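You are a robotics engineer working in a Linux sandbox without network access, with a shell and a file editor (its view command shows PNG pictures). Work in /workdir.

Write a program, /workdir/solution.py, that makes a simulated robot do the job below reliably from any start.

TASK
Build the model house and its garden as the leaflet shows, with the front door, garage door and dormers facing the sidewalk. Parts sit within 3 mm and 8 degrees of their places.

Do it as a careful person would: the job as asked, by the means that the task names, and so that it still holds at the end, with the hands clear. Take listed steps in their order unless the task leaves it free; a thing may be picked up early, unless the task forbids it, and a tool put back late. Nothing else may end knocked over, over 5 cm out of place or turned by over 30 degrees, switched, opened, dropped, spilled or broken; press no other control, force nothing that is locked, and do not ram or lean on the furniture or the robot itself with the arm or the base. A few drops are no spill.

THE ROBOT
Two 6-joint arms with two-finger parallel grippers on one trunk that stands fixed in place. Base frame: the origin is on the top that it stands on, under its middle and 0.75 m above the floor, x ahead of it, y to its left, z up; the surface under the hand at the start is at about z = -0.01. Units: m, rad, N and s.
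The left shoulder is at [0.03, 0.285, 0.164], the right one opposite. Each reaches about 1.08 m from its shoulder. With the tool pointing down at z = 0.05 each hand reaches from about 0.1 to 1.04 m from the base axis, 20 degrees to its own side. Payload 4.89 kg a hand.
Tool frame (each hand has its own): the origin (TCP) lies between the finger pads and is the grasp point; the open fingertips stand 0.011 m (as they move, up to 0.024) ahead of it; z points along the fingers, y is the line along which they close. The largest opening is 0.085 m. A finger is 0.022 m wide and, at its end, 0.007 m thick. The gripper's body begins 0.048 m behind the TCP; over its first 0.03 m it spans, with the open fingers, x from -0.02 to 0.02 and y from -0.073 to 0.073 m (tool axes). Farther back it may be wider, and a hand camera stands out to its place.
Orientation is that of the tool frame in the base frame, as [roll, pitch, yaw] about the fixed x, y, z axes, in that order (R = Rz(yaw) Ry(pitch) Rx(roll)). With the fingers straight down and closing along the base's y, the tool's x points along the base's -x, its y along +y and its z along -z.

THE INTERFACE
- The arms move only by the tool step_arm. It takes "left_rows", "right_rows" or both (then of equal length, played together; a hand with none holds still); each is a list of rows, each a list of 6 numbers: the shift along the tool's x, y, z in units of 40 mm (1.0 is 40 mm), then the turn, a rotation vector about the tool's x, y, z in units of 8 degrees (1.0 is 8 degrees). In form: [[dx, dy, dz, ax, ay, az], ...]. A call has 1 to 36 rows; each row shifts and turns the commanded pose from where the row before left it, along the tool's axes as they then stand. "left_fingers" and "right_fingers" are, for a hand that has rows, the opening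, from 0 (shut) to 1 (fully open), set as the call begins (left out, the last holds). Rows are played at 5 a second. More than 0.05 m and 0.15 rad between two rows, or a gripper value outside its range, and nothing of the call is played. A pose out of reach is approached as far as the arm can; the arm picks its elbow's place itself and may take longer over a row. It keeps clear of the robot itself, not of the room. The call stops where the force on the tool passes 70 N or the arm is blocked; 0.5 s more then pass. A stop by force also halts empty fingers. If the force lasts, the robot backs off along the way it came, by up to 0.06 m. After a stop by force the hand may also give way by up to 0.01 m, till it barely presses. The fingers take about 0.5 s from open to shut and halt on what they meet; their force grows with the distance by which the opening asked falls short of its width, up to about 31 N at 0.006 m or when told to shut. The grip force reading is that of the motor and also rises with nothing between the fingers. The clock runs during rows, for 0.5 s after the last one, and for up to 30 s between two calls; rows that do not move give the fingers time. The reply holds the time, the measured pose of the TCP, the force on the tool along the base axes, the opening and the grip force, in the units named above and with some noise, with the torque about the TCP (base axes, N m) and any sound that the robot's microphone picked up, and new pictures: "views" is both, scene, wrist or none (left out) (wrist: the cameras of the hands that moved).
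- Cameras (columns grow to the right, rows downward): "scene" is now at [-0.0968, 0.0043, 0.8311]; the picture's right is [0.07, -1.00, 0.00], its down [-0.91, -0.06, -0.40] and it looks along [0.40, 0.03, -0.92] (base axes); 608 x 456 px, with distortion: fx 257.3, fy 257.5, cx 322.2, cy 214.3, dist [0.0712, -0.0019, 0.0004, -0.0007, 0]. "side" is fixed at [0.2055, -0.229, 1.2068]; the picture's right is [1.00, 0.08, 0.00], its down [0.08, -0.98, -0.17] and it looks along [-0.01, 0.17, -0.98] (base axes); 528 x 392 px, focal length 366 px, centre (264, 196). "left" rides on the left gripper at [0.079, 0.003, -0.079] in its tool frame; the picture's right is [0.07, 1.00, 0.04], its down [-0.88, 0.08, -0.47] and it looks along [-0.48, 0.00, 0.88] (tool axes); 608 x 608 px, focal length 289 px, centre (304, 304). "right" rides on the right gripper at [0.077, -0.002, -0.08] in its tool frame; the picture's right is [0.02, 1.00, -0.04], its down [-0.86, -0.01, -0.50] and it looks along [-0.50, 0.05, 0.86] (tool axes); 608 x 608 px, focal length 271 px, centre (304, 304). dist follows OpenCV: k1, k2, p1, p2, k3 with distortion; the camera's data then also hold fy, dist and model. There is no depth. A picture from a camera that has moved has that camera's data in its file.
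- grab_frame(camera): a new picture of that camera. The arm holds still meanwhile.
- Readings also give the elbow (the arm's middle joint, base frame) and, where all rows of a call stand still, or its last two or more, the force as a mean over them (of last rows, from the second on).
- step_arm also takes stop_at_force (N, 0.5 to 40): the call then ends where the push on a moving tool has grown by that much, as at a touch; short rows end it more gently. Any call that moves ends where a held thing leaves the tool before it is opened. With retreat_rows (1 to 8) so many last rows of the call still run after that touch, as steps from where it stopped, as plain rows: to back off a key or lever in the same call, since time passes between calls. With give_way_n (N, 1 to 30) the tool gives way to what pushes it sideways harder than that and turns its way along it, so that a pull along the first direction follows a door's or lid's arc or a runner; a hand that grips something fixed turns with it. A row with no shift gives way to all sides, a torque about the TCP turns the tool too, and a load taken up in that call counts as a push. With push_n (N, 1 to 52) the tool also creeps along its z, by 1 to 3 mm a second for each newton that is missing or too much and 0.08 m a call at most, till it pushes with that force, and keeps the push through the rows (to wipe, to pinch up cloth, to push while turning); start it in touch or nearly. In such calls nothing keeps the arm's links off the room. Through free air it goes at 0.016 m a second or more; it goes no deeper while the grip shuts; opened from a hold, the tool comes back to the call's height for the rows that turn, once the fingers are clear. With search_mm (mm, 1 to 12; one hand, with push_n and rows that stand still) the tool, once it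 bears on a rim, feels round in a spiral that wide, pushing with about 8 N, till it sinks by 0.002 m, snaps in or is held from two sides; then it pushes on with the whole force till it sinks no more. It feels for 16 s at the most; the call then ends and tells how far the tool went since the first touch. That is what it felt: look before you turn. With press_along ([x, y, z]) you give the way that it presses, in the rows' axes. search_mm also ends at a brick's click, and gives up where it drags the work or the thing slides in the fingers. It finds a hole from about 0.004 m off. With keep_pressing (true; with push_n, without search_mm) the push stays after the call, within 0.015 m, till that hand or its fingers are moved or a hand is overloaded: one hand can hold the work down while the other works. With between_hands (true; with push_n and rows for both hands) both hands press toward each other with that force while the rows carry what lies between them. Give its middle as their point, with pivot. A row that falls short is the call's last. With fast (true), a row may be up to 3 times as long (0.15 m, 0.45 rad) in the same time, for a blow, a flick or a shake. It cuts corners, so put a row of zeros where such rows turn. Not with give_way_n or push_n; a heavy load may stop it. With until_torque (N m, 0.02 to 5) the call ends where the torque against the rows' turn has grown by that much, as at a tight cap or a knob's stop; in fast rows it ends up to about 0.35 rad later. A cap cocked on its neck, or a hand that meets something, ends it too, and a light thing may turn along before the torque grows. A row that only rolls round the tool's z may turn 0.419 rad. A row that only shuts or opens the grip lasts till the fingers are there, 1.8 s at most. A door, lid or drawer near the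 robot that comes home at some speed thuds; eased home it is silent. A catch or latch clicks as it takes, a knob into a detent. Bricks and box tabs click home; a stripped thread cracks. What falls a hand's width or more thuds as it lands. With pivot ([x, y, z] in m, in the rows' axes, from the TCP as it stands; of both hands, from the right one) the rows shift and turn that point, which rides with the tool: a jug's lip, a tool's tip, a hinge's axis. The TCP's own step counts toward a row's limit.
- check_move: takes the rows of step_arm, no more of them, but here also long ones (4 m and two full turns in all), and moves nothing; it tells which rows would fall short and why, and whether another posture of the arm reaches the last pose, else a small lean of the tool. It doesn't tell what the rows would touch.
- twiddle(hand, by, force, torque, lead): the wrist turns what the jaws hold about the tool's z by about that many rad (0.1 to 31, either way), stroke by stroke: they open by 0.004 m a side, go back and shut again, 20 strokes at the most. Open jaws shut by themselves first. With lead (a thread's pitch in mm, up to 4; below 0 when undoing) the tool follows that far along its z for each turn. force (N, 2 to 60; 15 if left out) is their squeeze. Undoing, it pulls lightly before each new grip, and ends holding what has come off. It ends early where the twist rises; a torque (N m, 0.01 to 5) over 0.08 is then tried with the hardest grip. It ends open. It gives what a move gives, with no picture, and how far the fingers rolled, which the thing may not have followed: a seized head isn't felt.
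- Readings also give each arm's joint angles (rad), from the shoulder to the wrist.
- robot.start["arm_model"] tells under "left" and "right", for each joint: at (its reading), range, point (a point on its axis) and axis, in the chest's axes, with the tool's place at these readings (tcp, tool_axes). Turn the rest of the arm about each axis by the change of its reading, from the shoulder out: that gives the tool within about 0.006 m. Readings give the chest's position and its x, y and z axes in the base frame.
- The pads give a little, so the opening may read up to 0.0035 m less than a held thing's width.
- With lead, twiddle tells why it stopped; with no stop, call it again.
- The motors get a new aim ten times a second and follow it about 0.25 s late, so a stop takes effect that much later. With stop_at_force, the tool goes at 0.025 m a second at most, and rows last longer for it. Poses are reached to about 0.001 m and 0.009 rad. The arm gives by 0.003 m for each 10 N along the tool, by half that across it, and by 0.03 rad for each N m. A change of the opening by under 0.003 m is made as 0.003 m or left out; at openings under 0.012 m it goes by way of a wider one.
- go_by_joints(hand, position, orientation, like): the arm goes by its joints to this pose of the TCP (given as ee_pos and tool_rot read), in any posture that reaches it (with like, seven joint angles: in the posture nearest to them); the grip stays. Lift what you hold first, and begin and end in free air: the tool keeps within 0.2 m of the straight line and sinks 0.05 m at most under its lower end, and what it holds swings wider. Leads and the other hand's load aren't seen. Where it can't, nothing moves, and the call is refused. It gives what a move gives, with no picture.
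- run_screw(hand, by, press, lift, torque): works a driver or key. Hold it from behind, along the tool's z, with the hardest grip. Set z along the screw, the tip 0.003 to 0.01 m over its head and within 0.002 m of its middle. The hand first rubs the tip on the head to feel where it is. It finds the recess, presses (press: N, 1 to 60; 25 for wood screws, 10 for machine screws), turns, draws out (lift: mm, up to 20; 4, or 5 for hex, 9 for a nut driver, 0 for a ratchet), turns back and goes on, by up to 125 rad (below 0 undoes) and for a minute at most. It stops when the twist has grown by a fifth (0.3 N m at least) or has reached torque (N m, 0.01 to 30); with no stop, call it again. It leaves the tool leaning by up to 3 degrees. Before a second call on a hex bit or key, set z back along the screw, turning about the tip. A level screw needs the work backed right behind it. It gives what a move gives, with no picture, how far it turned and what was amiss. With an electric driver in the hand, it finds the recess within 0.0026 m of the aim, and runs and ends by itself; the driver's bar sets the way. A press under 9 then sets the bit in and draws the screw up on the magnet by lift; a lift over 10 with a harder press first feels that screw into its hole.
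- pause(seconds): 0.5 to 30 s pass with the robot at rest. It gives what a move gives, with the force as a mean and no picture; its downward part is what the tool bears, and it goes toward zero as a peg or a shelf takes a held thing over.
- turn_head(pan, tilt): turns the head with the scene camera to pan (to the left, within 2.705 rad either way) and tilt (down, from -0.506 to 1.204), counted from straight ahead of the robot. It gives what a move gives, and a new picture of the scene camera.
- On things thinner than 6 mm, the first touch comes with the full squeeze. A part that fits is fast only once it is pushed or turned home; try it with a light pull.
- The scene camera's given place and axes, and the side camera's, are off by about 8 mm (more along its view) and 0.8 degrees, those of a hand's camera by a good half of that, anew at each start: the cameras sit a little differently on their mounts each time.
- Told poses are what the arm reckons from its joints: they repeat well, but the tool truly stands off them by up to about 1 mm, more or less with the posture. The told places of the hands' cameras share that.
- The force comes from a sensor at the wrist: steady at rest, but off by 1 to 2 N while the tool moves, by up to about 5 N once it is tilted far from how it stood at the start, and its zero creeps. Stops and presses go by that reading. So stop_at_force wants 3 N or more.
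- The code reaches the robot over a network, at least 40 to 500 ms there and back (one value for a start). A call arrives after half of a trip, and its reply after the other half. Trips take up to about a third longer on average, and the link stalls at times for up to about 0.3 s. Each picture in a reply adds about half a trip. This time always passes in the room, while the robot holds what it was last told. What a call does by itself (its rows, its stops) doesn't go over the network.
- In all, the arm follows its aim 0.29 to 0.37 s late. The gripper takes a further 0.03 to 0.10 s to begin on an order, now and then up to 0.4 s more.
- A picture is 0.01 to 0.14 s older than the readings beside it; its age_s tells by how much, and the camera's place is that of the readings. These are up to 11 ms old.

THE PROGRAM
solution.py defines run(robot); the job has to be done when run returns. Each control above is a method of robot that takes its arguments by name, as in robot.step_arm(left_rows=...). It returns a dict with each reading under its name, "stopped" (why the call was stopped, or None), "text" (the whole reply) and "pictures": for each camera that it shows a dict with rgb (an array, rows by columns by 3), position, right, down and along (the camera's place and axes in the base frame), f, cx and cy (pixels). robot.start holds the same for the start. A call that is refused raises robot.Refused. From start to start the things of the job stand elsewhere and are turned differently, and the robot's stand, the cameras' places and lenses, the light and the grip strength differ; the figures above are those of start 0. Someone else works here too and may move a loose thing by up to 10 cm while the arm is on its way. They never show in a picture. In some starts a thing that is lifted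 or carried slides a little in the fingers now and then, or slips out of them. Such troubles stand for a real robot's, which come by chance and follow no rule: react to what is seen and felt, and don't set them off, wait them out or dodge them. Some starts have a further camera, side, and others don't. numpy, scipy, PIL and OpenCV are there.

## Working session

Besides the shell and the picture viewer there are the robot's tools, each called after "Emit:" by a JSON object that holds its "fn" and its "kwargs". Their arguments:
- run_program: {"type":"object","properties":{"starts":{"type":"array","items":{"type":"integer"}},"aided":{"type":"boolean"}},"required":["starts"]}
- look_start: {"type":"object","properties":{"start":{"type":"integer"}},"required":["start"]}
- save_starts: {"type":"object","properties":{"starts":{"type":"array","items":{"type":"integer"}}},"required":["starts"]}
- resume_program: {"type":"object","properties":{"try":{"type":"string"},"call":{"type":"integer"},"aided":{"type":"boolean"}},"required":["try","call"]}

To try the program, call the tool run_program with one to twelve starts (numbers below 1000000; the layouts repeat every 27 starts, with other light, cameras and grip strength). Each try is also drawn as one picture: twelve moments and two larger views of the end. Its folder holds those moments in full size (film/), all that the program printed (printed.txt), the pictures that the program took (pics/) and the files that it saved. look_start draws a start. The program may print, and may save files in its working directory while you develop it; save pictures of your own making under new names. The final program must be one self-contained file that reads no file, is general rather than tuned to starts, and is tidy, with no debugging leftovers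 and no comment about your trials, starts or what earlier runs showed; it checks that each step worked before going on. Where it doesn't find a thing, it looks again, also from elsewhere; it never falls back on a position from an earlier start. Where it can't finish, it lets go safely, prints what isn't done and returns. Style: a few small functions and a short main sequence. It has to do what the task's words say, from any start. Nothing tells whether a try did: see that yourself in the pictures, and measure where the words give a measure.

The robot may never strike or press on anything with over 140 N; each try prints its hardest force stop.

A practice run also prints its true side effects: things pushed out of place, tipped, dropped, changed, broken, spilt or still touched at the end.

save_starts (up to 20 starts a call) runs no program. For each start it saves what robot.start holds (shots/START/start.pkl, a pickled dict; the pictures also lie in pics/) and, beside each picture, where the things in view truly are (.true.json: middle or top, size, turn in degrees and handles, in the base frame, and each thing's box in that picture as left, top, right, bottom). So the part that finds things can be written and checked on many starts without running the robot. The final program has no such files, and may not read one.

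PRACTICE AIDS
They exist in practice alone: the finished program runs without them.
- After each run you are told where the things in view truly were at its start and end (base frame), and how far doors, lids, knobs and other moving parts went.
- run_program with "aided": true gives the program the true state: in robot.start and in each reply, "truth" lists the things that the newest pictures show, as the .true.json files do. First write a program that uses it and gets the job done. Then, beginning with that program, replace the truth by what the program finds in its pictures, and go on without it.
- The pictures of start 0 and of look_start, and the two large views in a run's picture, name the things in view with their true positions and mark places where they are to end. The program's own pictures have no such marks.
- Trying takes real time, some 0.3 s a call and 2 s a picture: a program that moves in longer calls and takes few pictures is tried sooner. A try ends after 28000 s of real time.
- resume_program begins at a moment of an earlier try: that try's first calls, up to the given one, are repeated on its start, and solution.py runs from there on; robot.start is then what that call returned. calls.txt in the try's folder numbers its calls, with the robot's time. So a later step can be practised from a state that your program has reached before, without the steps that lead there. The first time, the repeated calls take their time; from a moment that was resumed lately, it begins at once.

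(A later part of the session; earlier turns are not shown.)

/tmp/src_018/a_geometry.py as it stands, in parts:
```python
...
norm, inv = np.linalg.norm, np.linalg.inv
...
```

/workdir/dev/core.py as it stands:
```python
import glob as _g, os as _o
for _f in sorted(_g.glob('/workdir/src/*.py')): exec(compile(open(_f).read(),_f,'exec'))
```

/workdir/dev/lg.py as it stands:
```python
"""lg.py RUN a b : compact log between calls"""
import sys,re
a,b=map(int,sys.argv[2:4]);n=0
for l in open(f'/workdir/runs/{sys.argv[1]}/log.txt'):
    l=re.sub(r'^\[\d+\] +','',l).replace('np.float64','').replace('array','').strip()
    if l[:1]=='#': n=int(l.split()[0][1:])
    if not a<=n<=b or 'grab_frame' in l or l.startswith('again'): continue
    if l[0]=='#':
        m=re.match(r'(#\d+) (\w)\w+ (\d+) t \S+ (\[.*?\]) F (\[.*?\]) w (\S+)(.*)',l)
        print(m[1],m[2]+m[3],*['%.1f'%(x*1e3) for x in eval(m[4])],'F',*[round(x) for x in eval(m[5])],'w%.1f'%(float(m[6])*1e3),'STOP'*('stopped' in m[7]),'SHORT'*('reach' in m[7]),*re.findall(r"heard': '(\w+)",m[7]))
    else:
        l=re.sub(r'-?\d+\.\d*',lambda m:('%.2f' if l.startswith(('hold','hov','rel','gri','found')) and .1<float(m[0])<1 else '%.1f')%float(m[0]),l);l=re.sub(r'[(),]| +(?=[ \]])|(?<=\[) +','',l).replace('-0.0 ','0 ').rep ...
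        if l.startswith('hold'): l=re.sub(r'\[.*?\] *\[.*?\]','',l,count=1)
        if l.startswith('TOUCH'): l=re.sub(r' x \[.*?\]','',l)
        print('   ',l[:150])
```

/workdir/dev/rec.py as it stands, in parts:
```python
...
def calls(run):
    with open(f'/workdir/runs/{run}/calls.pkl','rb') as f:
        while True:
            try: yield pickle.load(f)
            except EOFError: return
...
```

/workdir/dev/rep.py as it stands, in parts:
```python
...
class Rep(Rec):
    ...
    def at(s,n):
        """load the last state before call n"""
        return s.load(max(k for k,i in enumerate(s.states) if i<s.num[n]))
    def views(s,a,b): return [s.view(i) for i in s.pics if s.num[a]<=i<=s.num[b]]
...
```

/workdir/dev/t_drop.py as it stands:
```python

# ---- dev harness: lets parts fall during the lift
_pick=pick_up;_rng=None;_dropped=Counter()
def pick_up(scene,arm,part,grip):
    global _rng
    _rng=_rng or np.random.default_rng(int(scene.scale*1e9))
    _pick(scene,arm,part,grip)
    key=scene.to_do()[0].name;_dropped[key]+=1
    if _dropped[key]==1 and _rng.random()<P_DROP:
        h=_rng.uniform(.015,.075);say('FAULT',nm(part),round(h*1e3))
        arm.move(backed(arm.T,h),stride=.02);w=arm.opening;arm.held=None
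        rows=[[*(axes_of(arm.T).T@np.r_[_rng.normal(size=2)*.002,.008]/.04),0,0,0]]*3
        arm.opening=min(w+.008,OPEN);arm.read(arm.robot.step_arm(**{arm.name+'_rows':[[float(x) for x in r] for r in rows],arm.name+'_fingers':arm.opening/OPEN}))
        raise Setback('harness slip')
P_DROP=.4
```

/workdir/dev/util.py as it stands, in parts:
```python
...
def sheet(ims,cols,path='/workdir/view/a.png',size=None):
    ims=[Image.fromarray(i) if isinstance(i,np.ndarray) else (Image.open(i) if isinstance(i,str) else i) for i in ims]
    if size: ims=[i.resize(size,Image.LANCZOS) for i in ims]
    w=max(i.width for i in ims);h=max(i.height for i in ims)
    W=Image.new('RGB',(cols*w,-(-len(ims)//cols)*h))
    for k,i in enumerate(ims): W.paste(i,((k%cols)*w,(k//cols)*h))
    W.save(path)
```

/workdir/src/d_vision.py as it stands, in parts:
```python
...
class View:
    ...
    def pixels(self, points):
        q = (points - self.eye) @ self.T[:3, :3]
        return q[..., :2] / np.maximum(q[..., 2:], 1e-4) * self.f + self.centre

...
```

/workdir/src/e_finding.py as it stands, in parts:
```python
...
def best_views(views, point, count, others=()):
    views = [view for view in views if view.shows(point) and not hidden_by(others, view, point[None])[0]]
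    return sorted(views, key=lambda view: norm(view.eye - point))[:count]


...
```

Emit:
{"fn": "run_program", "kwargs": {"starts": [207,211,213,190,192,196], "aided": true}}

```text
start 207: the program ran to its end; ended at 1493 s after 572 calls; force stops 0; side effects: none; picture: runs/019_start207/film.png
truly, at the start (base frame, m): brick ground floor middle [0.486, 0.372, 0.015], turned 55.0 degrees; upper floor middle [0.0, 0.161, 0.012], turned -177.0 degrees; main roof middle [0.455, 0.081, 0.011], turned -93.0 degrees; dormer middle [0.474, -0.301, 0.009], turned 14.0 degrees; dormer middle [0.243, -0.254, 0.009], turned 113.0 degrees; chimney middle [0.357, -0.229, 0.011], turned 176.0 degrees; brick garage middle [0.518, -0.256, 0.013], turned -80.0 degrees; garage roof middle [0.488, 0.505, 0.006], turned 78.0 degrees; porch deck middle [0.574, -0.382, 0.0], turned 15.0 degrees; porch roof middle [0.337, -0.324, 0.003], turned 99.0 degrees; porch column middle [0.271, 0.314, 0.013], turned 139.0 degrees; porch column middle [0.356, -0.153, 0.013], turned -71.0 degrees; round model tree middle [0.516, -0.354, 0.024], turned -66.0 degrees; round model tree middle [0.176, -0.232, 0.024], turned -140.0 degrees; model cypress middle [0.071, -0.139, 0.034], turned 175.0 degrees; model hedge middle [0.192, -0.332, 0.004], turned -19.0 degrees
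truly, at the end (base frame, m): brick ground floor middle [0.327, 0.061, 0.032], turned -92.0 degrees; upper floor middle [0.327, 0.06, 0.067], turned 88.0 degrees; main roof middle [0.327, 0.06, 0.096], turned -91.0 degrees; dormer middle [0.312, 0.028, 0.098], turned -91.0 degrees; dormer middle [0.314, 0.093, 0.098], turned -91.0 degrees; chimney middle [0.331, 0.001, 0.113], turned 179.0 degrees; brick garage middle [0.319, -0.04, 0.03], turned -92.0 degrees; garage roof middle [0.319, -0.04, 0.055], turned 88.0 degrees; porch deck middle [0.287, 0.076, 0.013], turned 88.0 degrees; porch roof middle [0.287, 0.076, 0.053], turned -92.0 degrees; porch column middle [0.287, 0.094, 0.03], turned 88.0 degrees; porch column middle [0.286, 0.058, 0.03], turned -92.0 degrees; round model tree middle [0.244, -0.086, 0.03], turned -17.0 degrees; round model tree middle [0.27, 0.151, 0.03], turned -106.0 degrees; model cypress middle [0.356, 0.161, 0.04], turned 148.0 degrees; model hedge middle [0.231, 0.029, 0.016], turned 88.0 degrees
Setback: harness slip
Setback: harness slip
Setback: harness slip
Setback: harness slip
Setback: harness slip
Setback: harness slip

start 211: the program ran to its end; ended at 1385 s after 528 calls; force stops 0; side effects: none; picture: runs/019_start211/film.png
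truly, at the start (base frame, m): brick ground floor middle [0.395, 0.17, 0.015], turned 167.0 degrees; upper floor middle [0.257, 0.21, 0.011], turned -102.0 degrees; main roof middle [0.11, 0.286, 0.01], turned -126.0 degrees; dormer middle [0.332, -0.266, 0.009], turned -121.0 degrees; dormer middle [0.373, -0.253, 0.009], turned -75.0 degrees; chimney middle [0.343, -0.39, 0.011], turned -42.0 degrees; brick garage middle [0.243, 0.36, 0.012], turned -56.0 degrees; garage roof middle [0.458, 0.37, 0.006], turned -80.0 degrees; porch deck middle [0.178, -0.429, 0.0], turned -169.0 degrees; porch roof middle [0.091, -0.198, 0.003], turned 53.0 degrees; porch column middle [0.183, -0.182, 0.012], turned -146.0 degrees; porch column middle [0.375, -0.295, 0.012], turned 0.0 degrees; round model tree middle [0.559, -0.402, 0.024], turned -19.0 degrees; round model tree middle [0.283, -0.56, 0.024], turned 87.0 degrees; model cypress middle [0.301, -0.348, 0.034], turned 123.0 degrees; model hedge middle [0.594, -0.317, 0.003], turned -30.0 degrees
truly, at the end (base frame, m): brick ground floor middle [0.329, -0.025, 0.032], turned -83.0 degrees; upper floor middle [0.329, -0.024, 0.066], turned -83.0 degrees; main roof middle [0.329, -0.024, 0.095], turned -83.0 degrees; dormer middle [0.32, -0.057, 0.096], turned -83.0 degrees; dormer middle [0.312, 0.006, 0.096], turned -83.0 degrees; chimney middle [0.342, -0.081, 0.112], turned 7.0 degrees; brick garage middle [0.338, -0.124, 0.029], turned -83.0 degrees; garage roof middle [0.337, -0.124, 0.054], turned -83.0 degrees; porch deck middle [0.287, -0.016, 0.013], turned -82.0 degrees; porch roof middle [0.287, -0.015, 0.053], turned 98.0 degrees; porch column middle [0.285, 0.002, 0.029], turned -82.0 degrees;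 porch column middle [0.29, -0.033, 0.029], turned 7.0 degrees; round model tree middle [0.26, 0.054, 0.029], turned 9.0 degrees; round model tree middle [0.272, -0.181, 0.029], turned 161.0 degrees; model cypress middle [0.342, 0.078, 0.039], turned 28.0 degrees; model hedge middle [0.24, -0.071, 0.016], turned 97.0 degrees
Setback: a part slipped out of the fingers
Setback: harness slip
Setback: harness slip

start 213: the program ran to its end; ended at 1564 s after 681 calls; force stops 0; side effects: none; picture: runs/019_start213/film.png
truly, at the start (base frame, m): brick ground floor middle [0.193, 0.207, 0.018], turned -87.0 degrees; upper floor middle [0.402, 0.319, 0.014], turned 126.0 degrees; main roof middle [0.616, 0.439, 0.013], turned 165.0 degrees; dormer middle [0.404, -0.495, 0.011], turned 15.0 degrees; dormer middle [0.536, -0.387, 0.011], turned 50.0 degrees; chimney middle [0.524, -0.266, 0.013], turned 18.0 degrees; brick garage middle [0.436, 0.177, 0.015], turned -141.0 degrees; garage roof middle [0.22, 0.462, 0.008], turned -58.0 degrees; porch deck middle [0.226, -0.252, 0.002], turned 169.0 degrees; porch roof middle [0.207, -0.348, 0.006], turned 130.0 degrees; porch column middle [0.278, -0.222, 0.015], turned -69.0 degrees; porch column middle [0.351, -0.341, 0.015], turned 127.0 degrees; round model tree middle [0.459, -0.382, 0.026], turned 79.0 degrees; round model tree middle [0.683, -0.252, 0.026], turned 0.0 degrees; model cypress middle [0.493, -0.481, 0.036], turned -125.0 degrees; model hedge middle [0.356, -0.444, 0.006], turned 93.0 degrees
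truly, at the end (base frame, m): brick ground floor middle [0.358, -0.009, 0.034], turned -95.0 degrees; upper floor middle [0.358, -0.009, 0.067], turned 84.0 degrees; main roof middle [0.358, -0.009, 0.096], turned -96.0 degrees; dormer middle [0.341, -0.039, 0.098], turned 85.0 degrees; dormer middle [0.348, 0.023, 0.098], turned 84.0 degrees; chimney middle [0.358, -0.067, 0.113], turned -96.0 degrees; brick garage middle [0.344, -0.107, 0.031], turned -95.0 degrees; garage roof middle [0.344, -0.107, 0.056], turned 84.0 degrees; porch deck middle [0.319, 0.009, 0.015], turned -95.0 degrees; porch roof middle [0.319, 0.009, 0.054], turned -95.0 degrees; porch column middle [0.32, 0.026, 0.031], turned -95.0 degrees; porch column middle [0.317, -0.009, 0.031], turned 175.0 degrees; round model tree middle [0.459, -0.382, 0.026], turned 79.0 degrees; round model tree middle [0.683, -0.252, 0.026], turned 0.0 degrees; model cypress middle [0.493, -0.481, 0.036], turned -125.0 degrees; model hedge middle [0.136, 0.109, 0.006], turned -90.0 degrees
Setback: harness slip
Setback: harness slip
Setback: harness slip
Setback: harness slip
Setback: a part isn't in its place
Setback: a part is no longer where it was
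Setback: a part is no longer where it was
Setback: the fingers didn't close on a part as they should
Setback: the fingers didn't close on a part as they should
Not in place: hedge, fence, cypress, left round tree, right round tree

start 190: the program ran to its end; ended at 2043 s after 758 calls; force stops 0; side effects: none; picture: runs/019_start190/film.png
truly, at the start (base frame, m): brick ground floor middle [0.162, 0.259, 0.021], turned -70.0 degrees; upper floor middle [0.3, 0.295, 0.017], turned -61.0 degrees; main roof middle [0.381, 0.336, 0.016], turned -64.0 degrees; dormer middle [0.389, -0.209, 0.014], turned 47.0 degrees; dormer middle [0.285, -0.28, 0.014], turned 134.0 degrees; chimney middle [0.354, -0.268, 0.016], turned 123.0 degrees; brick garage middle [0.3, 0.536, 0.018], turned 148.0 degrees; garage roof middle [0.263, 0.431, 0.011], turned -23.0 degrees; porch deck middle [0.434, -0.499, 0.005], turned 72.0 degrees; porch roof middle [0.632, -0.258, 0.008], turned 166.0 degrees; porch column middle [0.316, -0.213, 0.018], turned 116.0 degrees; porch column middle [0.381, -0.17, 0.018], turned -154.0 degrees; round model tree middle [0.442, -0.263, 0.03], turned 143.0 degrees; round model tree middle [0.504, -0.481, 0.03], turned 23.0 degrees; model cypress middle [0.571, -0.242, 0.041], turned 8.0 degrees; model hedge middle [0.244, -0.414, 0.009], turned 12.0 degrees
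truly, at the end (base frame, m): brick ground floor middle [0.353, 0.047, 0.039], turned -79.0 degrees; upper floor middle [0.353, 0.047, 0.074], turned -79.0 degrees; main roof middle [0.353, 0.047, 0.105], turned -79.0 degrees; dormer middle [0.333, 0.077, 0.107], turned 102.0 degrees; dormer middle [0.346, 0.012, 0.107], turned -80.0 degrees; chimney middle [0.371, -0.012, 0.123], turned 101.0 degrees; brick garage middle [0.368, -0.057, 0.036], turned -79.0 degrees; garage roof middle [0.368, -0.057, 0.062], turned -79.0 degrees; porch deck middle [0.308, 0.054, 0.018], turned -79.0 degrees; porch roof middle [0.308, 0.053, 0.06], turned -79.0 degrees; porch column middle [0.304, 0.072, 0.036], turned 101.0 degrees; porch column middle [0.312, 0.035, 0.036], turned 101.0 degrees; round model tree middle [0.274, 0.125, 0.036], turned 162.0 degrees; round model tree middle [0.303, -0.121, 0.036], turned 80.0 degrees; model cypress middle [0.359, 0.156, 0.046], turned 120.0 degrees; model hedge middle [0.263, -0.008, 0.021], turned 102.0 degrees
Setback: harness slip
Setback: harness slip
Setback: harness slip
Setback: harness slip
Setback: harness slip
Setback: harness slip
Setback: a part isn't in its place
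Setback: harness slip
Setback: harness slip
Setback: harness slip

start 192: the program ran to its end; ended at 1553 s after 610 calls; force stops 0; side effects: none; picture: runs/019_start192/film.png
truly, at the start (base frame, m): brick ground floor middle [0.258, 0.233, 0.014], turned -82.0 degrees; upper floor middle [0.409, 0.194, 0.01], turned 50.0 degrees; main roof middle [0.646, 0.217, 0.009], turned -57.0 degrees; dormer middle [0.183, -0.251, 0.007], turned -84.0 degrees; dormer middle [0.286, -0.346, 0.007], turned -105.0 degrees; chimney middle [0.492, -0.175, 0.009], turned -160.0 degrees; brick garage middle [0.533, 0.33, 0.011], turned -111.0 degrees; garage roof middle [0.439, 0.407, 0.004], turned 69.0 degrees; porch deck middle [0.094, -0.106, -0.002], turned -125.0 degrees; porch roof middle [0.414, -0.549, 0.001], turned -36.0 degrees; porch column middle [0.355, -0.34, 0.011], turned 24.0 degrees; porch column middle [0.321, -0.435, 0.011], turned 99.0 degrees; round model tree middle [0.156, -0.326, 0.022], turned -57.0 degrees; round model tree middle [0.092, -0.294, 0.022], turned -172.0 degrees; model cypress middle [0.165, -0.192, 0.033], turned 164.0 degrees; model hedge middle [0.594, -0.451, 0.002], turned 120.0 degrees
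truly, at the end (base frame, m): brick ground floor middle [0.369, -0.029, 0.031], turned -99.0 degrees; upper floor middle [0.369, -0.029, 0.066], turned -99.0 degrees; main roof middle [0.369, -0.029, 0.096], turned -99.0 degrees; dormer middle [0.36, 0.006, 0.097], turned -99.0 degrees; dormer middle [0.351, -0.059, 0.097], turned -97.0 degrees; chimney middle [0.366, -0.089, 0.113], turned 171.0 degrees; brick garage middle [0.348, -0.13, 0.028], turned -99.0 degrees; garage roof middle [0.348, -0.129, 0.054], turned 81.0 degrees; porch deck middle [0.33, -0.008, 0.011], turned -99.0 degrees; porch roof middle [0.331, -0.009, 0.052], turned 81.0 degrees; porch column middle [0.333, 0.01, 0.028], turned -9.0 degrees; porch column middle [0.327, -0.026, 0.028], turned 81.0 degrees; round model tree middle [0.323, 0.068, 0.028], turned 21.0 degrees; round model tree middle [0.267, -0.167, 0.028], turned -148.0 degrees; model cypress middle [0.411, 0.069, 0.039], turned 158.0 degrees; model hedge middle [0.268, -0.049, 0.014], turned -99.0 degrees
Setback: harness slip
Setback: harness slip
Setback: harness slip
Setback: harness slip
Setback: harness slip
Setback: harness slip
Setback: harness slip
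Setback: harness slip

start 196: the program ran to its end; ended at 1870 s after 851 calls; force stops 0; side effects: none; picture: runs/019_start196/film.png
truly, at the start (base frame, m): brick ground floor middle [0.434, 0.174, 0.016], turned 180.0 degrees; upper floor middle [0.597, 0.244, 0.012], turned 6.0 degrees; main roof middle [0.275, 0.237, 0.011], turned -102.0 degrees; dormer middle [0.287, -0.3, 0.009], turned -107.0 degrees; dormer middle [0.375, -0.31, 0.009], turned -69.0 degrees; chimney middle [0.448, -0.182, 0.012], turned 106.0 degrees; brick garage middle [0.479, 0.355, 0.013], turned 12.0 degrees; garage roof middle [0.335, 0.42, 0.007], turned 97.0 degrees; porch deck middle [0.565, -0.434, 0.0], turned -146.0 degrees; porch roof middle [0.08, -0.239, 0.004], turned 92.0 degrees; porch column middle [0.235, -0.566, 0.013], turned -39.0 degrees; porch column middle [0.162, -0.145, 0.013], turned 87.0 degrees; round model tree middle [0.218, -0.292, 0.025], turned -60.0 degrees; round model tree middle [0.21, -0.485, 0.025], turned 45.0 degrees; model cypress middle [0.15, -0.229, 0.036], turned -27.0 degrees; model hedge middle [0.135, -0.314, 0.004], turned -66.0 degrees
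truly, at the end (base frame, m): brick ground floor middle [0.375, -0.075, 0.034], turned -100.0 degrees; upper floor middle [0.375, -0.076, 0.069], turned -100.0 degrees; main roof middle [0.376, -0.076, 0.099], turned -100.0 degrees; dormer middle [0.356, -0.106, 0.101], turned -101.0 degrees; dormer middle [0.367, -0.041, 0.101], turned -100.0 degrees; chimney middle [0.371, -0.136, 0.117], turned 80.0 degrees; brick garage middle [0.352, -0.176, 0.031], turned -101.0 degrees; garage roof middle [0.352, -0.175, 0.057], turned 79.0 degrees; porch deck middle [0.337, -0.053, 0.014], turned -100.0 degrees; porch roof middle [0.337, -0.053, 0.055], turned 80.0 degrees; porch column middle [0.334, -0.071, 0.031], turned -100.0 degrees; porch column middle [0.34, -0.035, 0.031], turned -10.0 degrees; round model tree middle [0.089, -0.32, 0.008], turned 25.0 degrees; round model tree middle [0.331, 0.025, 0.031], turned -101.0 degrees; model cypress middle [0.419, 0.023, 0.041], turned -45.0 degrees; model hedge middle [0.272, -0.093, 0.017], turned -100.0 degrees
Setback: harness slip
Setback: a part is no longer where it was
Setback: harness slip
Setback: harness slip
Setback: harness slip
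Setback: the right column doesn't go in
Setback: harness slip
Setback: harness slip
Setback: harness slip
Setback: harness slip
Setback: a part can't be gripped where it lies
Setback: a part can't be gripped where it lies
Setback: a part can't be gripped where it lies
Setback: a part can't be gripped where it lies
Setback: a part can't be gripped where it lies
Setback: a part can't be gripped where it lies
Setback: a part can't be gripped where it lies
Setback: a part can't be gripped where it lies
Not in place: right round tree
```

```bash
cd /workdir/dev; python3 sm.py 019 | cut -c1-1500
```

```text
019_start190 <closer PORCH_ROOF 0.66> |gflo <#130 FAULT GROUND_FLOOR 19> <#132 !harness slip> <found GROUND_FLOOR 0.79 up1.> |gar <#180 FAULT GARAGE 65> <#182 !harness slip> <found GARAGE 0.83 up1.> |groo <#222 FAULT GARAGE_ROOF 26> <#224 !harness slip> <closer GARAGE_ROOF 0.79> <found GARAGE_ROOF 0.79 up1.> |lcol <#283 FAULT COLUMN 38> <#285 !harness slip> <found COLUMN 0.70 up0.> |lcol 7.0 7.2 -0.8 |rcol <#317 SHIFT COLUMN 0 0 0 right 2.8751263766505875> <#338 STRUCK COLUMN> <found COLUMN 0.71 up1.> |rcol 8.7 0.7 |mroo <#404 FAULT MAIN_ROOF 63> <#406 !harness slip> <found MAIN_ROOF 0.78 up1.> |ldor <#459 FAULT DORMER 19> <#461 !harness slip> <closer DORMER 0.47> <closer DORMER 0.47> <found DORMER 0.70 up0.> |ldor 1.9 <#514 STRUCK DORMER> <#514 !a part isn't in its place> <found DORMER 0.83 up0.904> |ldor 29.2 2.8 |rdor 24.7 3.6 |hed <#594 FAULT HEDGE 19> <#596 !harness slip> <found HEDGE 0.84 up1.> |hed 3.7 3.6 3.1 4.7 -0.2 |fen <#642 FAULT FENCE 67> <#644 !harness slip> <found FENCE 0.66 up1.> |fen 4.6 0.5 |lrtre <#698 FAULT ROUND_TREE 61> <#700 !harness slip> <found ROUND_TREE 0.95 up1.> |lrtre rel:ROUND0.41 |rrtre
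019_start192 <closer FENCE 0.69> |gflo <#141 FAULT GROUND_FLOOR 51> <#143 !harness slip> <found GROUND_FLOOR 0.85 up1.> |groo <#200 FAULT GARAGE_ROOF 39> <#202 !harness slip> <found GARAGE_ROOF 0.75 up1.> |lcol <#238 FAULT COLUMN 29> <#240 !harness slip> <found COLUMN 0.71 up1.> |lcol 7.3 -0.1 |uflo <#309 FAULT UPPER_FLOOR 17> <#311 !harness slip> <found UPPER_FLOOR 0.79 up1.> |chi <#369 FAULT CHIMNEY 62> <#371 !harness slip> <found CHIMNEY 0.76 up1.> |ldor <#405 FAULT DORMER 36> <#407 !harness slip> <found DORMER 0.75 up1.> |ldor 25.1 3.7 |rdor 24.4 3.9 |cyp <#509 FAULT CYPRESS 74> <#511 !harness slip> <found CYPRESS 0.84 up0.> |rrtre <#561 FAULT ROUND_TREE 36> <#563 !harness slip> <found ROUND_TREE 0.88 up1.> |rrtre
019_start196 <closer FENCE 0.66> |pdec <#130 FAULT DECK 66> <#132 !harness slip> <found DECK 0.85 up1.> |gflo hov0.17 <#169 !a part is no longer where it was> aga:GROUN0.10 <#179 STRUCK GROUND_FLOOR> <found GROUND_FLOOR 0.78 up1.> |gflo <#184 FAULT GROUND_FLOOR 25> <#186 !harness slip> <found GROUND_FLOOR 0.82 up1.> |gar <#226 FAULT GARAGE 70> <#228 !harness slip> <found GARAGE 0.83 up1.> |lcol <#281 FAULT COLUMN 24> <#283 !harness slip> <closer COLUMN 0.30> <closer COLUMN 0.35> <found COLUMN 0.79 up0.> |rcol s(-2,4d) s(2,-2d) 8.5 8.0 7.1 7.7 7.6 6.6 8.6 7.7 7.4 7.7 7.6 8.3 7.6 8.7 9.2 9.2 9.2 9.2 8.9 9.1 8.2 <#407 !the right column doesn't go in> <#430 STRUCK COLUMN> <found COLUMN 0.74 up1.> |uflo <#470 FAULT UPPER_FLOOR 24> <#472 !harness slip> <found UPPER_FLOOR 0.78 up1.> |mroo <#504 FAULT MAIN_ROOF 23> <#506 !harness slip> <found MAIN_ROOF 0.72 up1.> |rdor <#582 FAULT DORMER 57> <#584 !harness slip> <found DORMER 0.68 up0.> |rdor <#598 SHIFT DORMER 0 0 0 right 1.192946346895285> <#624 STRUCK DORMER> <found DORMER 0.71 up1.> |rdor 25.2 25.2 3.5 |hed <#659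 FAULT HEDGE 73> <#661 !harness slip> aga:ROUND0.04 <#680 STRUCK ROUND_TREE> <found HEDGE 0.82 up1.> <found ROUND_TREE 0.77 up0.329> |rrtre <#750 !a part can't be gripped where it lie> |rrtre <#765 !a part can't be gripped where it lie> |rrtre <#783 !a part can't be gripped where it lie> |rrtre <#795 !a part can't be gripped where it lie> |rrtre <#813 !a part can't be gripped where it lie> |rrtre <#826 !a part can't be gr
019_start207 |gflo <#141 FAULT GROUND_FLOOR 39> <#143 !harness slip> <found GROUND_FLOOR 0.78 up1.> |lcol <#227 FAULT COLUMN 41> <#229 !harness slip> <found COLUMN 0.69 up1.> |uflo <#295 FAULT UPPER_FLOOR 44> <#297 !harness slip> <found UPPER_FLOOR 0.76 up1.> |chi <#351 FAULT CHIMNEY 47> <#353 !harness slip> <found CHIMNEY 0.81 up1.> |chi 15.6 15.9 0.6 |hed s(3,9d) s(-0,-5d) -2.0 |cyp <#476 FAULT CYPRESS 54> <#478 !harness slip> <found CYPRESS 0.74 up1.> |rrtre <#530 FAULT ROUND_TREE 46> <#532 !harness slip> <found ROUND_TREE 0.93 up1.> |rrtre
019_start211 |pdec <#94 SHIFT DECK 0 0 0 left 1.7145396985872743> <#119 STRUCK DECK> <found DECK 0.79 up1.> |pdec 2.2 2.6 -0.4 |gflo <#151 !a part slipped out of the fingers> <found GROUND_FLOOR 0.88 up1.> |proo <#273 FAULT PORCH_ROOF 50> <#275 !harness slip> <closer PORCH_ROOF 0.73> <found PORCH_ROOF 0.73 up1.> |cyp <#453 FAULT CYPRESS 15> <#455 !harness slip> <found CYPRESS 0.85 up1.> |rrtre
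019_start213 |pdec 2.4 -0.8 |lcol <#193 FAULT COLUMN 68> <#195 !harness slip> <found COLUMN 0.60 up1.> |mroo <#277 FAULT MAIN_ROOF 19> <#279 !harness slip> <found MAIN_ROOF 0.74 up1.> |mroo 4.4 -0.1 |chi <#321 FAULT CHIMNEY 47> <#323 !harness slip> <found CHIMNEY 0.79 up0.035> |hed <#399 FAULT HEDGE 58> <#401 !harness slip> <closer HEDGE 0.50> <closer HEDGE 0.54> <found HEDGE 0.54 up0.923> |hed s(2,5d) rel:HEDGE0.22 <#455 STRUCK HEDGE> <#455 !a part isn't in its place> <closer HEDGE 0.43> <found HEDGE 0.70 up0.> |hed <#505 SHIFT HEDGE 30 0 0 right 4.518081373659626> <#532 STRUCK HEDGE> <closer HEDGE 0.60> <found HEDGE 0.60 up0.878> |hed <#547 !a part is no longer where it was> <#559 STRUCK HEDGE> <closer HEDGE 0.52> <found HEDGE 0.52 up1.> |hed <#571 !a part is no longer where it was> <#579 STRUCK HEDGE> <closer HEDGE 0.64> <found HEDGE 0.64 up0.889> |hed hov0.45 <#594 !the fingers didn't close on a part a> <#605 STRUCK HEDGE> <closer HEDGE 0.62> <found HEDGE 0.62 up0.882> |hed <#620 !the fingers didn't close on a part a> <#631 STRUCK HEDGE> <closer HEDGE 0.46> <closer HEDGE 0.47> <found HEDGE 0.93 up0.> |hed <#651 SHIFT HEDGE 0 0 0 left 1.982173293482938> <#678 STRUCK HEDGE> <found HEDGE 0.88 up1.>
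```

```bash
cd /workdir/dev; cat > tr.py <<'E'
"""tr.py RUN a b word: truth changes of things between calls"""
import sys
from rec import calls
a,b=map(int,sys.argv[2:4]);n=0;last=set()
for c in calls(sys.argv[1]):
    n+=c[0] not in('start','state')
    if n>b: break
    for t in c[2].get('truth') or []:
        if n>=a and sys.argv[4] in t['name']:
            k=str({x:y for x,y in t.items() if x not in('box','boxes','name','handles')})
            if k not in last: last.add(k);print(n,t['name'],k[:200])
E
python3 tr.py 019_start213 395 660 hedge; python3 tr.py 019_start196 640 690 round;  python3 lg.py 019_start196 652 663
```

```text
395 model hedge {'centre': [0.356, -0.444, 0.006], 'size': [0.052, 0.013, 0.019], 'yaw': 93.0, 'tilt': 0, 'foot_top_z': [-0.004, 0.016]}
398 model hedge {'centre': [0.356, -0.443, 0.006], 'size': [0.052, 0.013, 0.019], 'yaw': 92.0, 'tilt': 0, 'foot_top_z': [-0.004, 0.016]}
400 model hedge {'centre': [0.356, -0.443, 0.063], 'size': [0.052, 0.013, 0.019], 'yaw': 92.0, 'tilt': 0, 'foot_top_z': [0.053, 0.073]}
401 model hedge {'centre': [0.37, -0.428, 0.003], 'size': [0.052, 0.013, 0.019], 'yaw': 95.0, 'tilt': 90, 'foot_top_z': [-0.004, 0.009]}
437 model hedge {'centre': [0.371, -0.427, 0.003], 'size': [0.052, 0.013, 0.019], 'yaw': 94.0, 'tilt': 90, 'foot_top_z': [-0.004, 0.009]}
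439 model hedge {'centre': [0.37, -0.426, 0.038], 'size': [0.052, 0.013, 0.019], 'yaw': 94.0, 'tilt': 90, 'foot_top_z': [0.031, 0.044]}
440 model hedge {'centre': [0.262, -0.032, 0.04], 'size': [0.052, 0.013, 0.019], 'yaw': 85.0, 'tilt': 112, 'foot_top_z': [0.029, 0.051]}
442 model hedge {'centre': [0.26, -0.032, 0.029], 'size': [0.052, 0.013, 0.019], 'yaw': 86.0, 'tilt': 113, 'foot_top_z': [0.018, 0.04]}
444 model hedge {'centre': [0.261, -0.033, 0.027], 'size': [0.052, 0.013, 0.019], 'yaw': 86.0, 'tilt': 112, 'foot_top_z': [0.016, 0.038]}
445 model hedge {'centre': [0.261, -0.033, 0.021], 'size': [0.052, 0.013, 0.019], 'yaw': 86.0, 'tilt': 113, 'foot_top_z': [0.01, 0.032]}
447 model hedge {'centre': [0.258, -0.032, 0.019], 'size': [0.052, 0.013, 0.019], 'yaw': 86.0, 'tilt': 90, 'foot_top_z': [0.013, 0.026]}
512 model hedge {'centre': [0.257, -0.031, 0.019], 'size': [0.052, 0.013, 0.019], 'yaw': 86.0, 'tilt': 90, 'foot_top_z': [0.013, 0.026]}
514 model hedge {'centre': [0.258, -0.031, 0.044], 'size': [0.052, 0.013, 0.019], 'yaw': 86.0, 'tilt': 90, 'foot_top_z': [0.038, 0.051]}
515 model hedge {'centre': [0.305, 0.214, 0.029], 'size': [0.052, 0.013, 0.019], 'yaw': 135.0, 'tilt': 30, 'foot_top_z': [0.017, 0.041]}
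517 model hedge {'centre': [0.306, 0.214, 0.015], 'size': [0.052, 0.013, 0.019], 'yaw': 135.0, 'tilt': 33, 'foot_top_z': [0.003, 0.027]}
518 model hedge {'centre': [0.306, 0.214, 0.007], 'size': [0.052, 0.013, 0.019], 'yaw': 135.0, 'tilt': 33, 'foot_top_z': [-0.005, 0.019]}
519 model hedge {'centre': [0.314, 0.222, 0.003], 'size': [0.052, 0.013, 0.019], 'yaw': 135.0, 'tilt': 90, 'foot_top_z': [-0.004, 0.009]}
593 model hedge {'centre': [0.311, 0.218, 0.003], 'size': [0.052, 0.013, 0.019], 'yaw': 136.0, 'tilt': 90, 'foot_top_z': [-0.004, 0.009]}
619 model hedge {'centre': [0.308, 0.215, 0.003], 'size': [0.052, 0.013, 0.019], 'yaw': 137.0, 'tilt': 90, 'foot_top_z': [-0.004, 0.009]}
655 model hedge {'centre': [0.309, 0.214, 0.003], 'size': [0.052, 0.013, 0.019], 'yaw': 137.0, 'tilt': 90, 'foot_top_z': [-0.004, 0.009]}
657 model hedge {'centre': [0.309, 0.214, 0.018], 'size': [0.052, 0.013, 0.019], 'yaw': 137.0, 'tilt': 90, 'foot_top_z': [0.011, 0.024]}
658 model hedge {'centre': [0.136, 0.109, 0.06], 'size': [0.052, 0.013, 0.019], 'yaw': -90.0, 'tilt': 179, 'foot_top_z': [0.05, 0.07]}
660 model hedge {'centre': [0.136, 0.109, 0.013], 'size': [0.052, 0.013, 0.019], 'yaw': -90.0, 'tilt': 179, 'foot_top_z': [0.003, 0.023]}
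640 brick ground floor {'centre': [0.375, -0.075, 0.034], 'size': [0.146, 0.052, 0.045], 'yaw': -100.0, 'tilt': 0, 'foot_top_z': [0.011, 0.056]}
640 round model tree {'centre': [0.218, -0.292, 0.025], 'size': [0.035, 0.035, 0.062], 'yaw': -60.0, 'tilt': 0, 'foot_top_z': [-0.006, 0.056]}
640 round model tree {'centre': [0.21, -0.485, 0.025], 'size': [0.035, 0.035, 0.062], 'yaw': 45.0, 'tilt': 0, 'foot_top_z': [-0.006, 0.056]}
661 round model tree {'centre': [0.095, -0.31, 0.009], 'size': [0.035, 0.035, 0.062], 'yaw': -51.0, 'tilt': 72, 'foot_top_z': [-0.023, 0.041]}
662 round model tree {'centre': [0.089, -0.32, 0.008], 'size': [0.035, 0.035, 0.062], 'yaw': 25.0, 'tilt': 70, 'foot_top_z': [-0.022, 0.038]}
#653 l7 297.6 -86.8 249.1 F 2 -2 -3 w85.1  
    ===== hedge
#655 l29 151.6 -306.2 63.4 F 0 1 1 w65.2  
    hover 0.73 [-1.0 -1.2 0.0]
#657 l15 150.9 -307.4 23.5 F 0 1 1 w65.2  
#658 l5 150.9 -307.4 23.7 F 0 1 1 w54.3  
    gripped 0.71 [-0.2 0.54 0.1] 54.3 53.3
    FAULT HEDGE 73
#660 l6 150.6 -307.2 96.9 F 0 1 0 w54.3  
#661 l3 154.8 -308.7 121.0 F 0 1 0 w58.3  
    SETBACK harness slip
#662 l10 194.4 -345.0 175.2 F 0 1 0 w85.1  
```

```bash
cd /workdir/dev; cat > crop.py <<'E'
"""crop(run,a,b,point): crops round a point from the closest pictures"""
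from rep import *
from util import sheet
def crops(run,a,b,P,n=4,R=.04):
    r=Rep(run,b+90);r.at(a);ims=[];P=np.array(P)
    for v in best_views(r.views(a,b),P,n):
        c=v.pixels(P).astype(int);h=int(R*v.f/norm(v.eye-P));im=np.clip(v.image*v.gain*1.3,0,255).astype('u1')
        im=np.pad(im,((h,h),(h,h),(0,0)))[c[1]:c[1]+2*h,c[0]:c[0]+2*h][::-1,::-1];ims.append(cv2.resize(im,(280,280),interpolation=cv2.INTER_CUBIC))
    return ims
E
python3 tr.py 019_start190 284 290 column; python3 tr.py 019_start190 750 760 column;python3 tr.py 019_start196 282 290 column; python3 tr.py 019_start196 640 660 column; python3 tr.py 019_start196 655 664 hedge
python3 - <<'E'
from crop import *
sheet(crops('019_start213',520,656,(.31,.217,.003),8)+crops('019_start213',660,680,(.136,.109,.006),4),4)
E
```

```text
284 porch column {'centre': [0.316, -0.213, 0.018], 'size': [0.011, 0.011, 0.039], 'yaw': 116.0, 'tilt': 0, 'foot_top_z': [-0.002, 0.038]}
284 porch column {'centre': [0.38, -0.17, 0.056], 'size': [0.011, 0.011, 0.039], 'yaw': -155.0, 'tilt': 0, 'foot_top_z': [0.036, 0.075]}
285 porch column {'centre': [0.394, -0.157, 0.004], 'size': [0.011, 0.011, 0.039], 'yaw': 47.0, 'tilt': 90, 'foot_top_z': [-0.002, 0.009]}
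750 porch column {'centre': [0.304, 0.072, 0.036], 'size': [0.011, 0.011, 0.039], 'yaw': 101.0, 'tilt': 0, 'foot_top_z': [0.016, 0.055]}
750 porch column {'centre': [0.312, 0.035, 0.036], 'size': [0.011, 0.011, 0.039], 'yaw': 101.0, 'tilt': 0, 'foot_top_z': [0.016, 0.055]}
282 porch column {'centre': [0.235, -0.566, 0.013], 'size': [0.011, 0.011, 0.039], 'yaw': -39.0, 'tilt': 0, 'foot_top_z': [-0.006, 0.033]}
282 porch column {'centre': [0.163, -0.146, 0.038], 'size': [0.011, 0.011, 0.039], 'yaw': 84.0, 'tilt': 0, 'foot_top_z': [0.018, 0.057]}
283 porch column {'centre': [0.131, -0.129, -0.001], 'size': [0.011, 0.011, 0.039], 'yaw': -75.0, 'tilt': 90, 'foot_top_z': [-0.006, 0.005]}
640 porch column {'centre': [0.334, -0.071, 0.031], 'size': [0.011, 0.011, 0.039], 'yaw': -100.0, 'tilt': 0, 'foot_top_z': [0.011, 0.05]}
640 porch column {'centre': [0.34, -0.035, 0.031], 'size': [0.011, 0.011, 0.039], 'yaw': -10.0, 'tilt': 180, 'foot_top_z': [0.011, 0.05]}
655 model hedge {'centre': [0.135, -0.314, 0.004], 'size': [0.054, 0.014, 0.02], 'yaw': -66.0, 'tilt': 0, 'foot_top_z': [-0.006, 0.014]}
660 model hedge {'centre': [0.135, -0.314, 0.077], 'size': [0.054, 0.014, 0.02], 'yaw': -66.0, 'tilt': 0, 'foot_top_z': [0.067, 0.087]}
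661 model hedge {'centre': [0.207, -0.277, 0.004], 'size': [0.054, 0.014, 0.02], 'yaw': -100.0, 'tilt': 0, 'foot_top_z': [-0.006, 0.014]}
```

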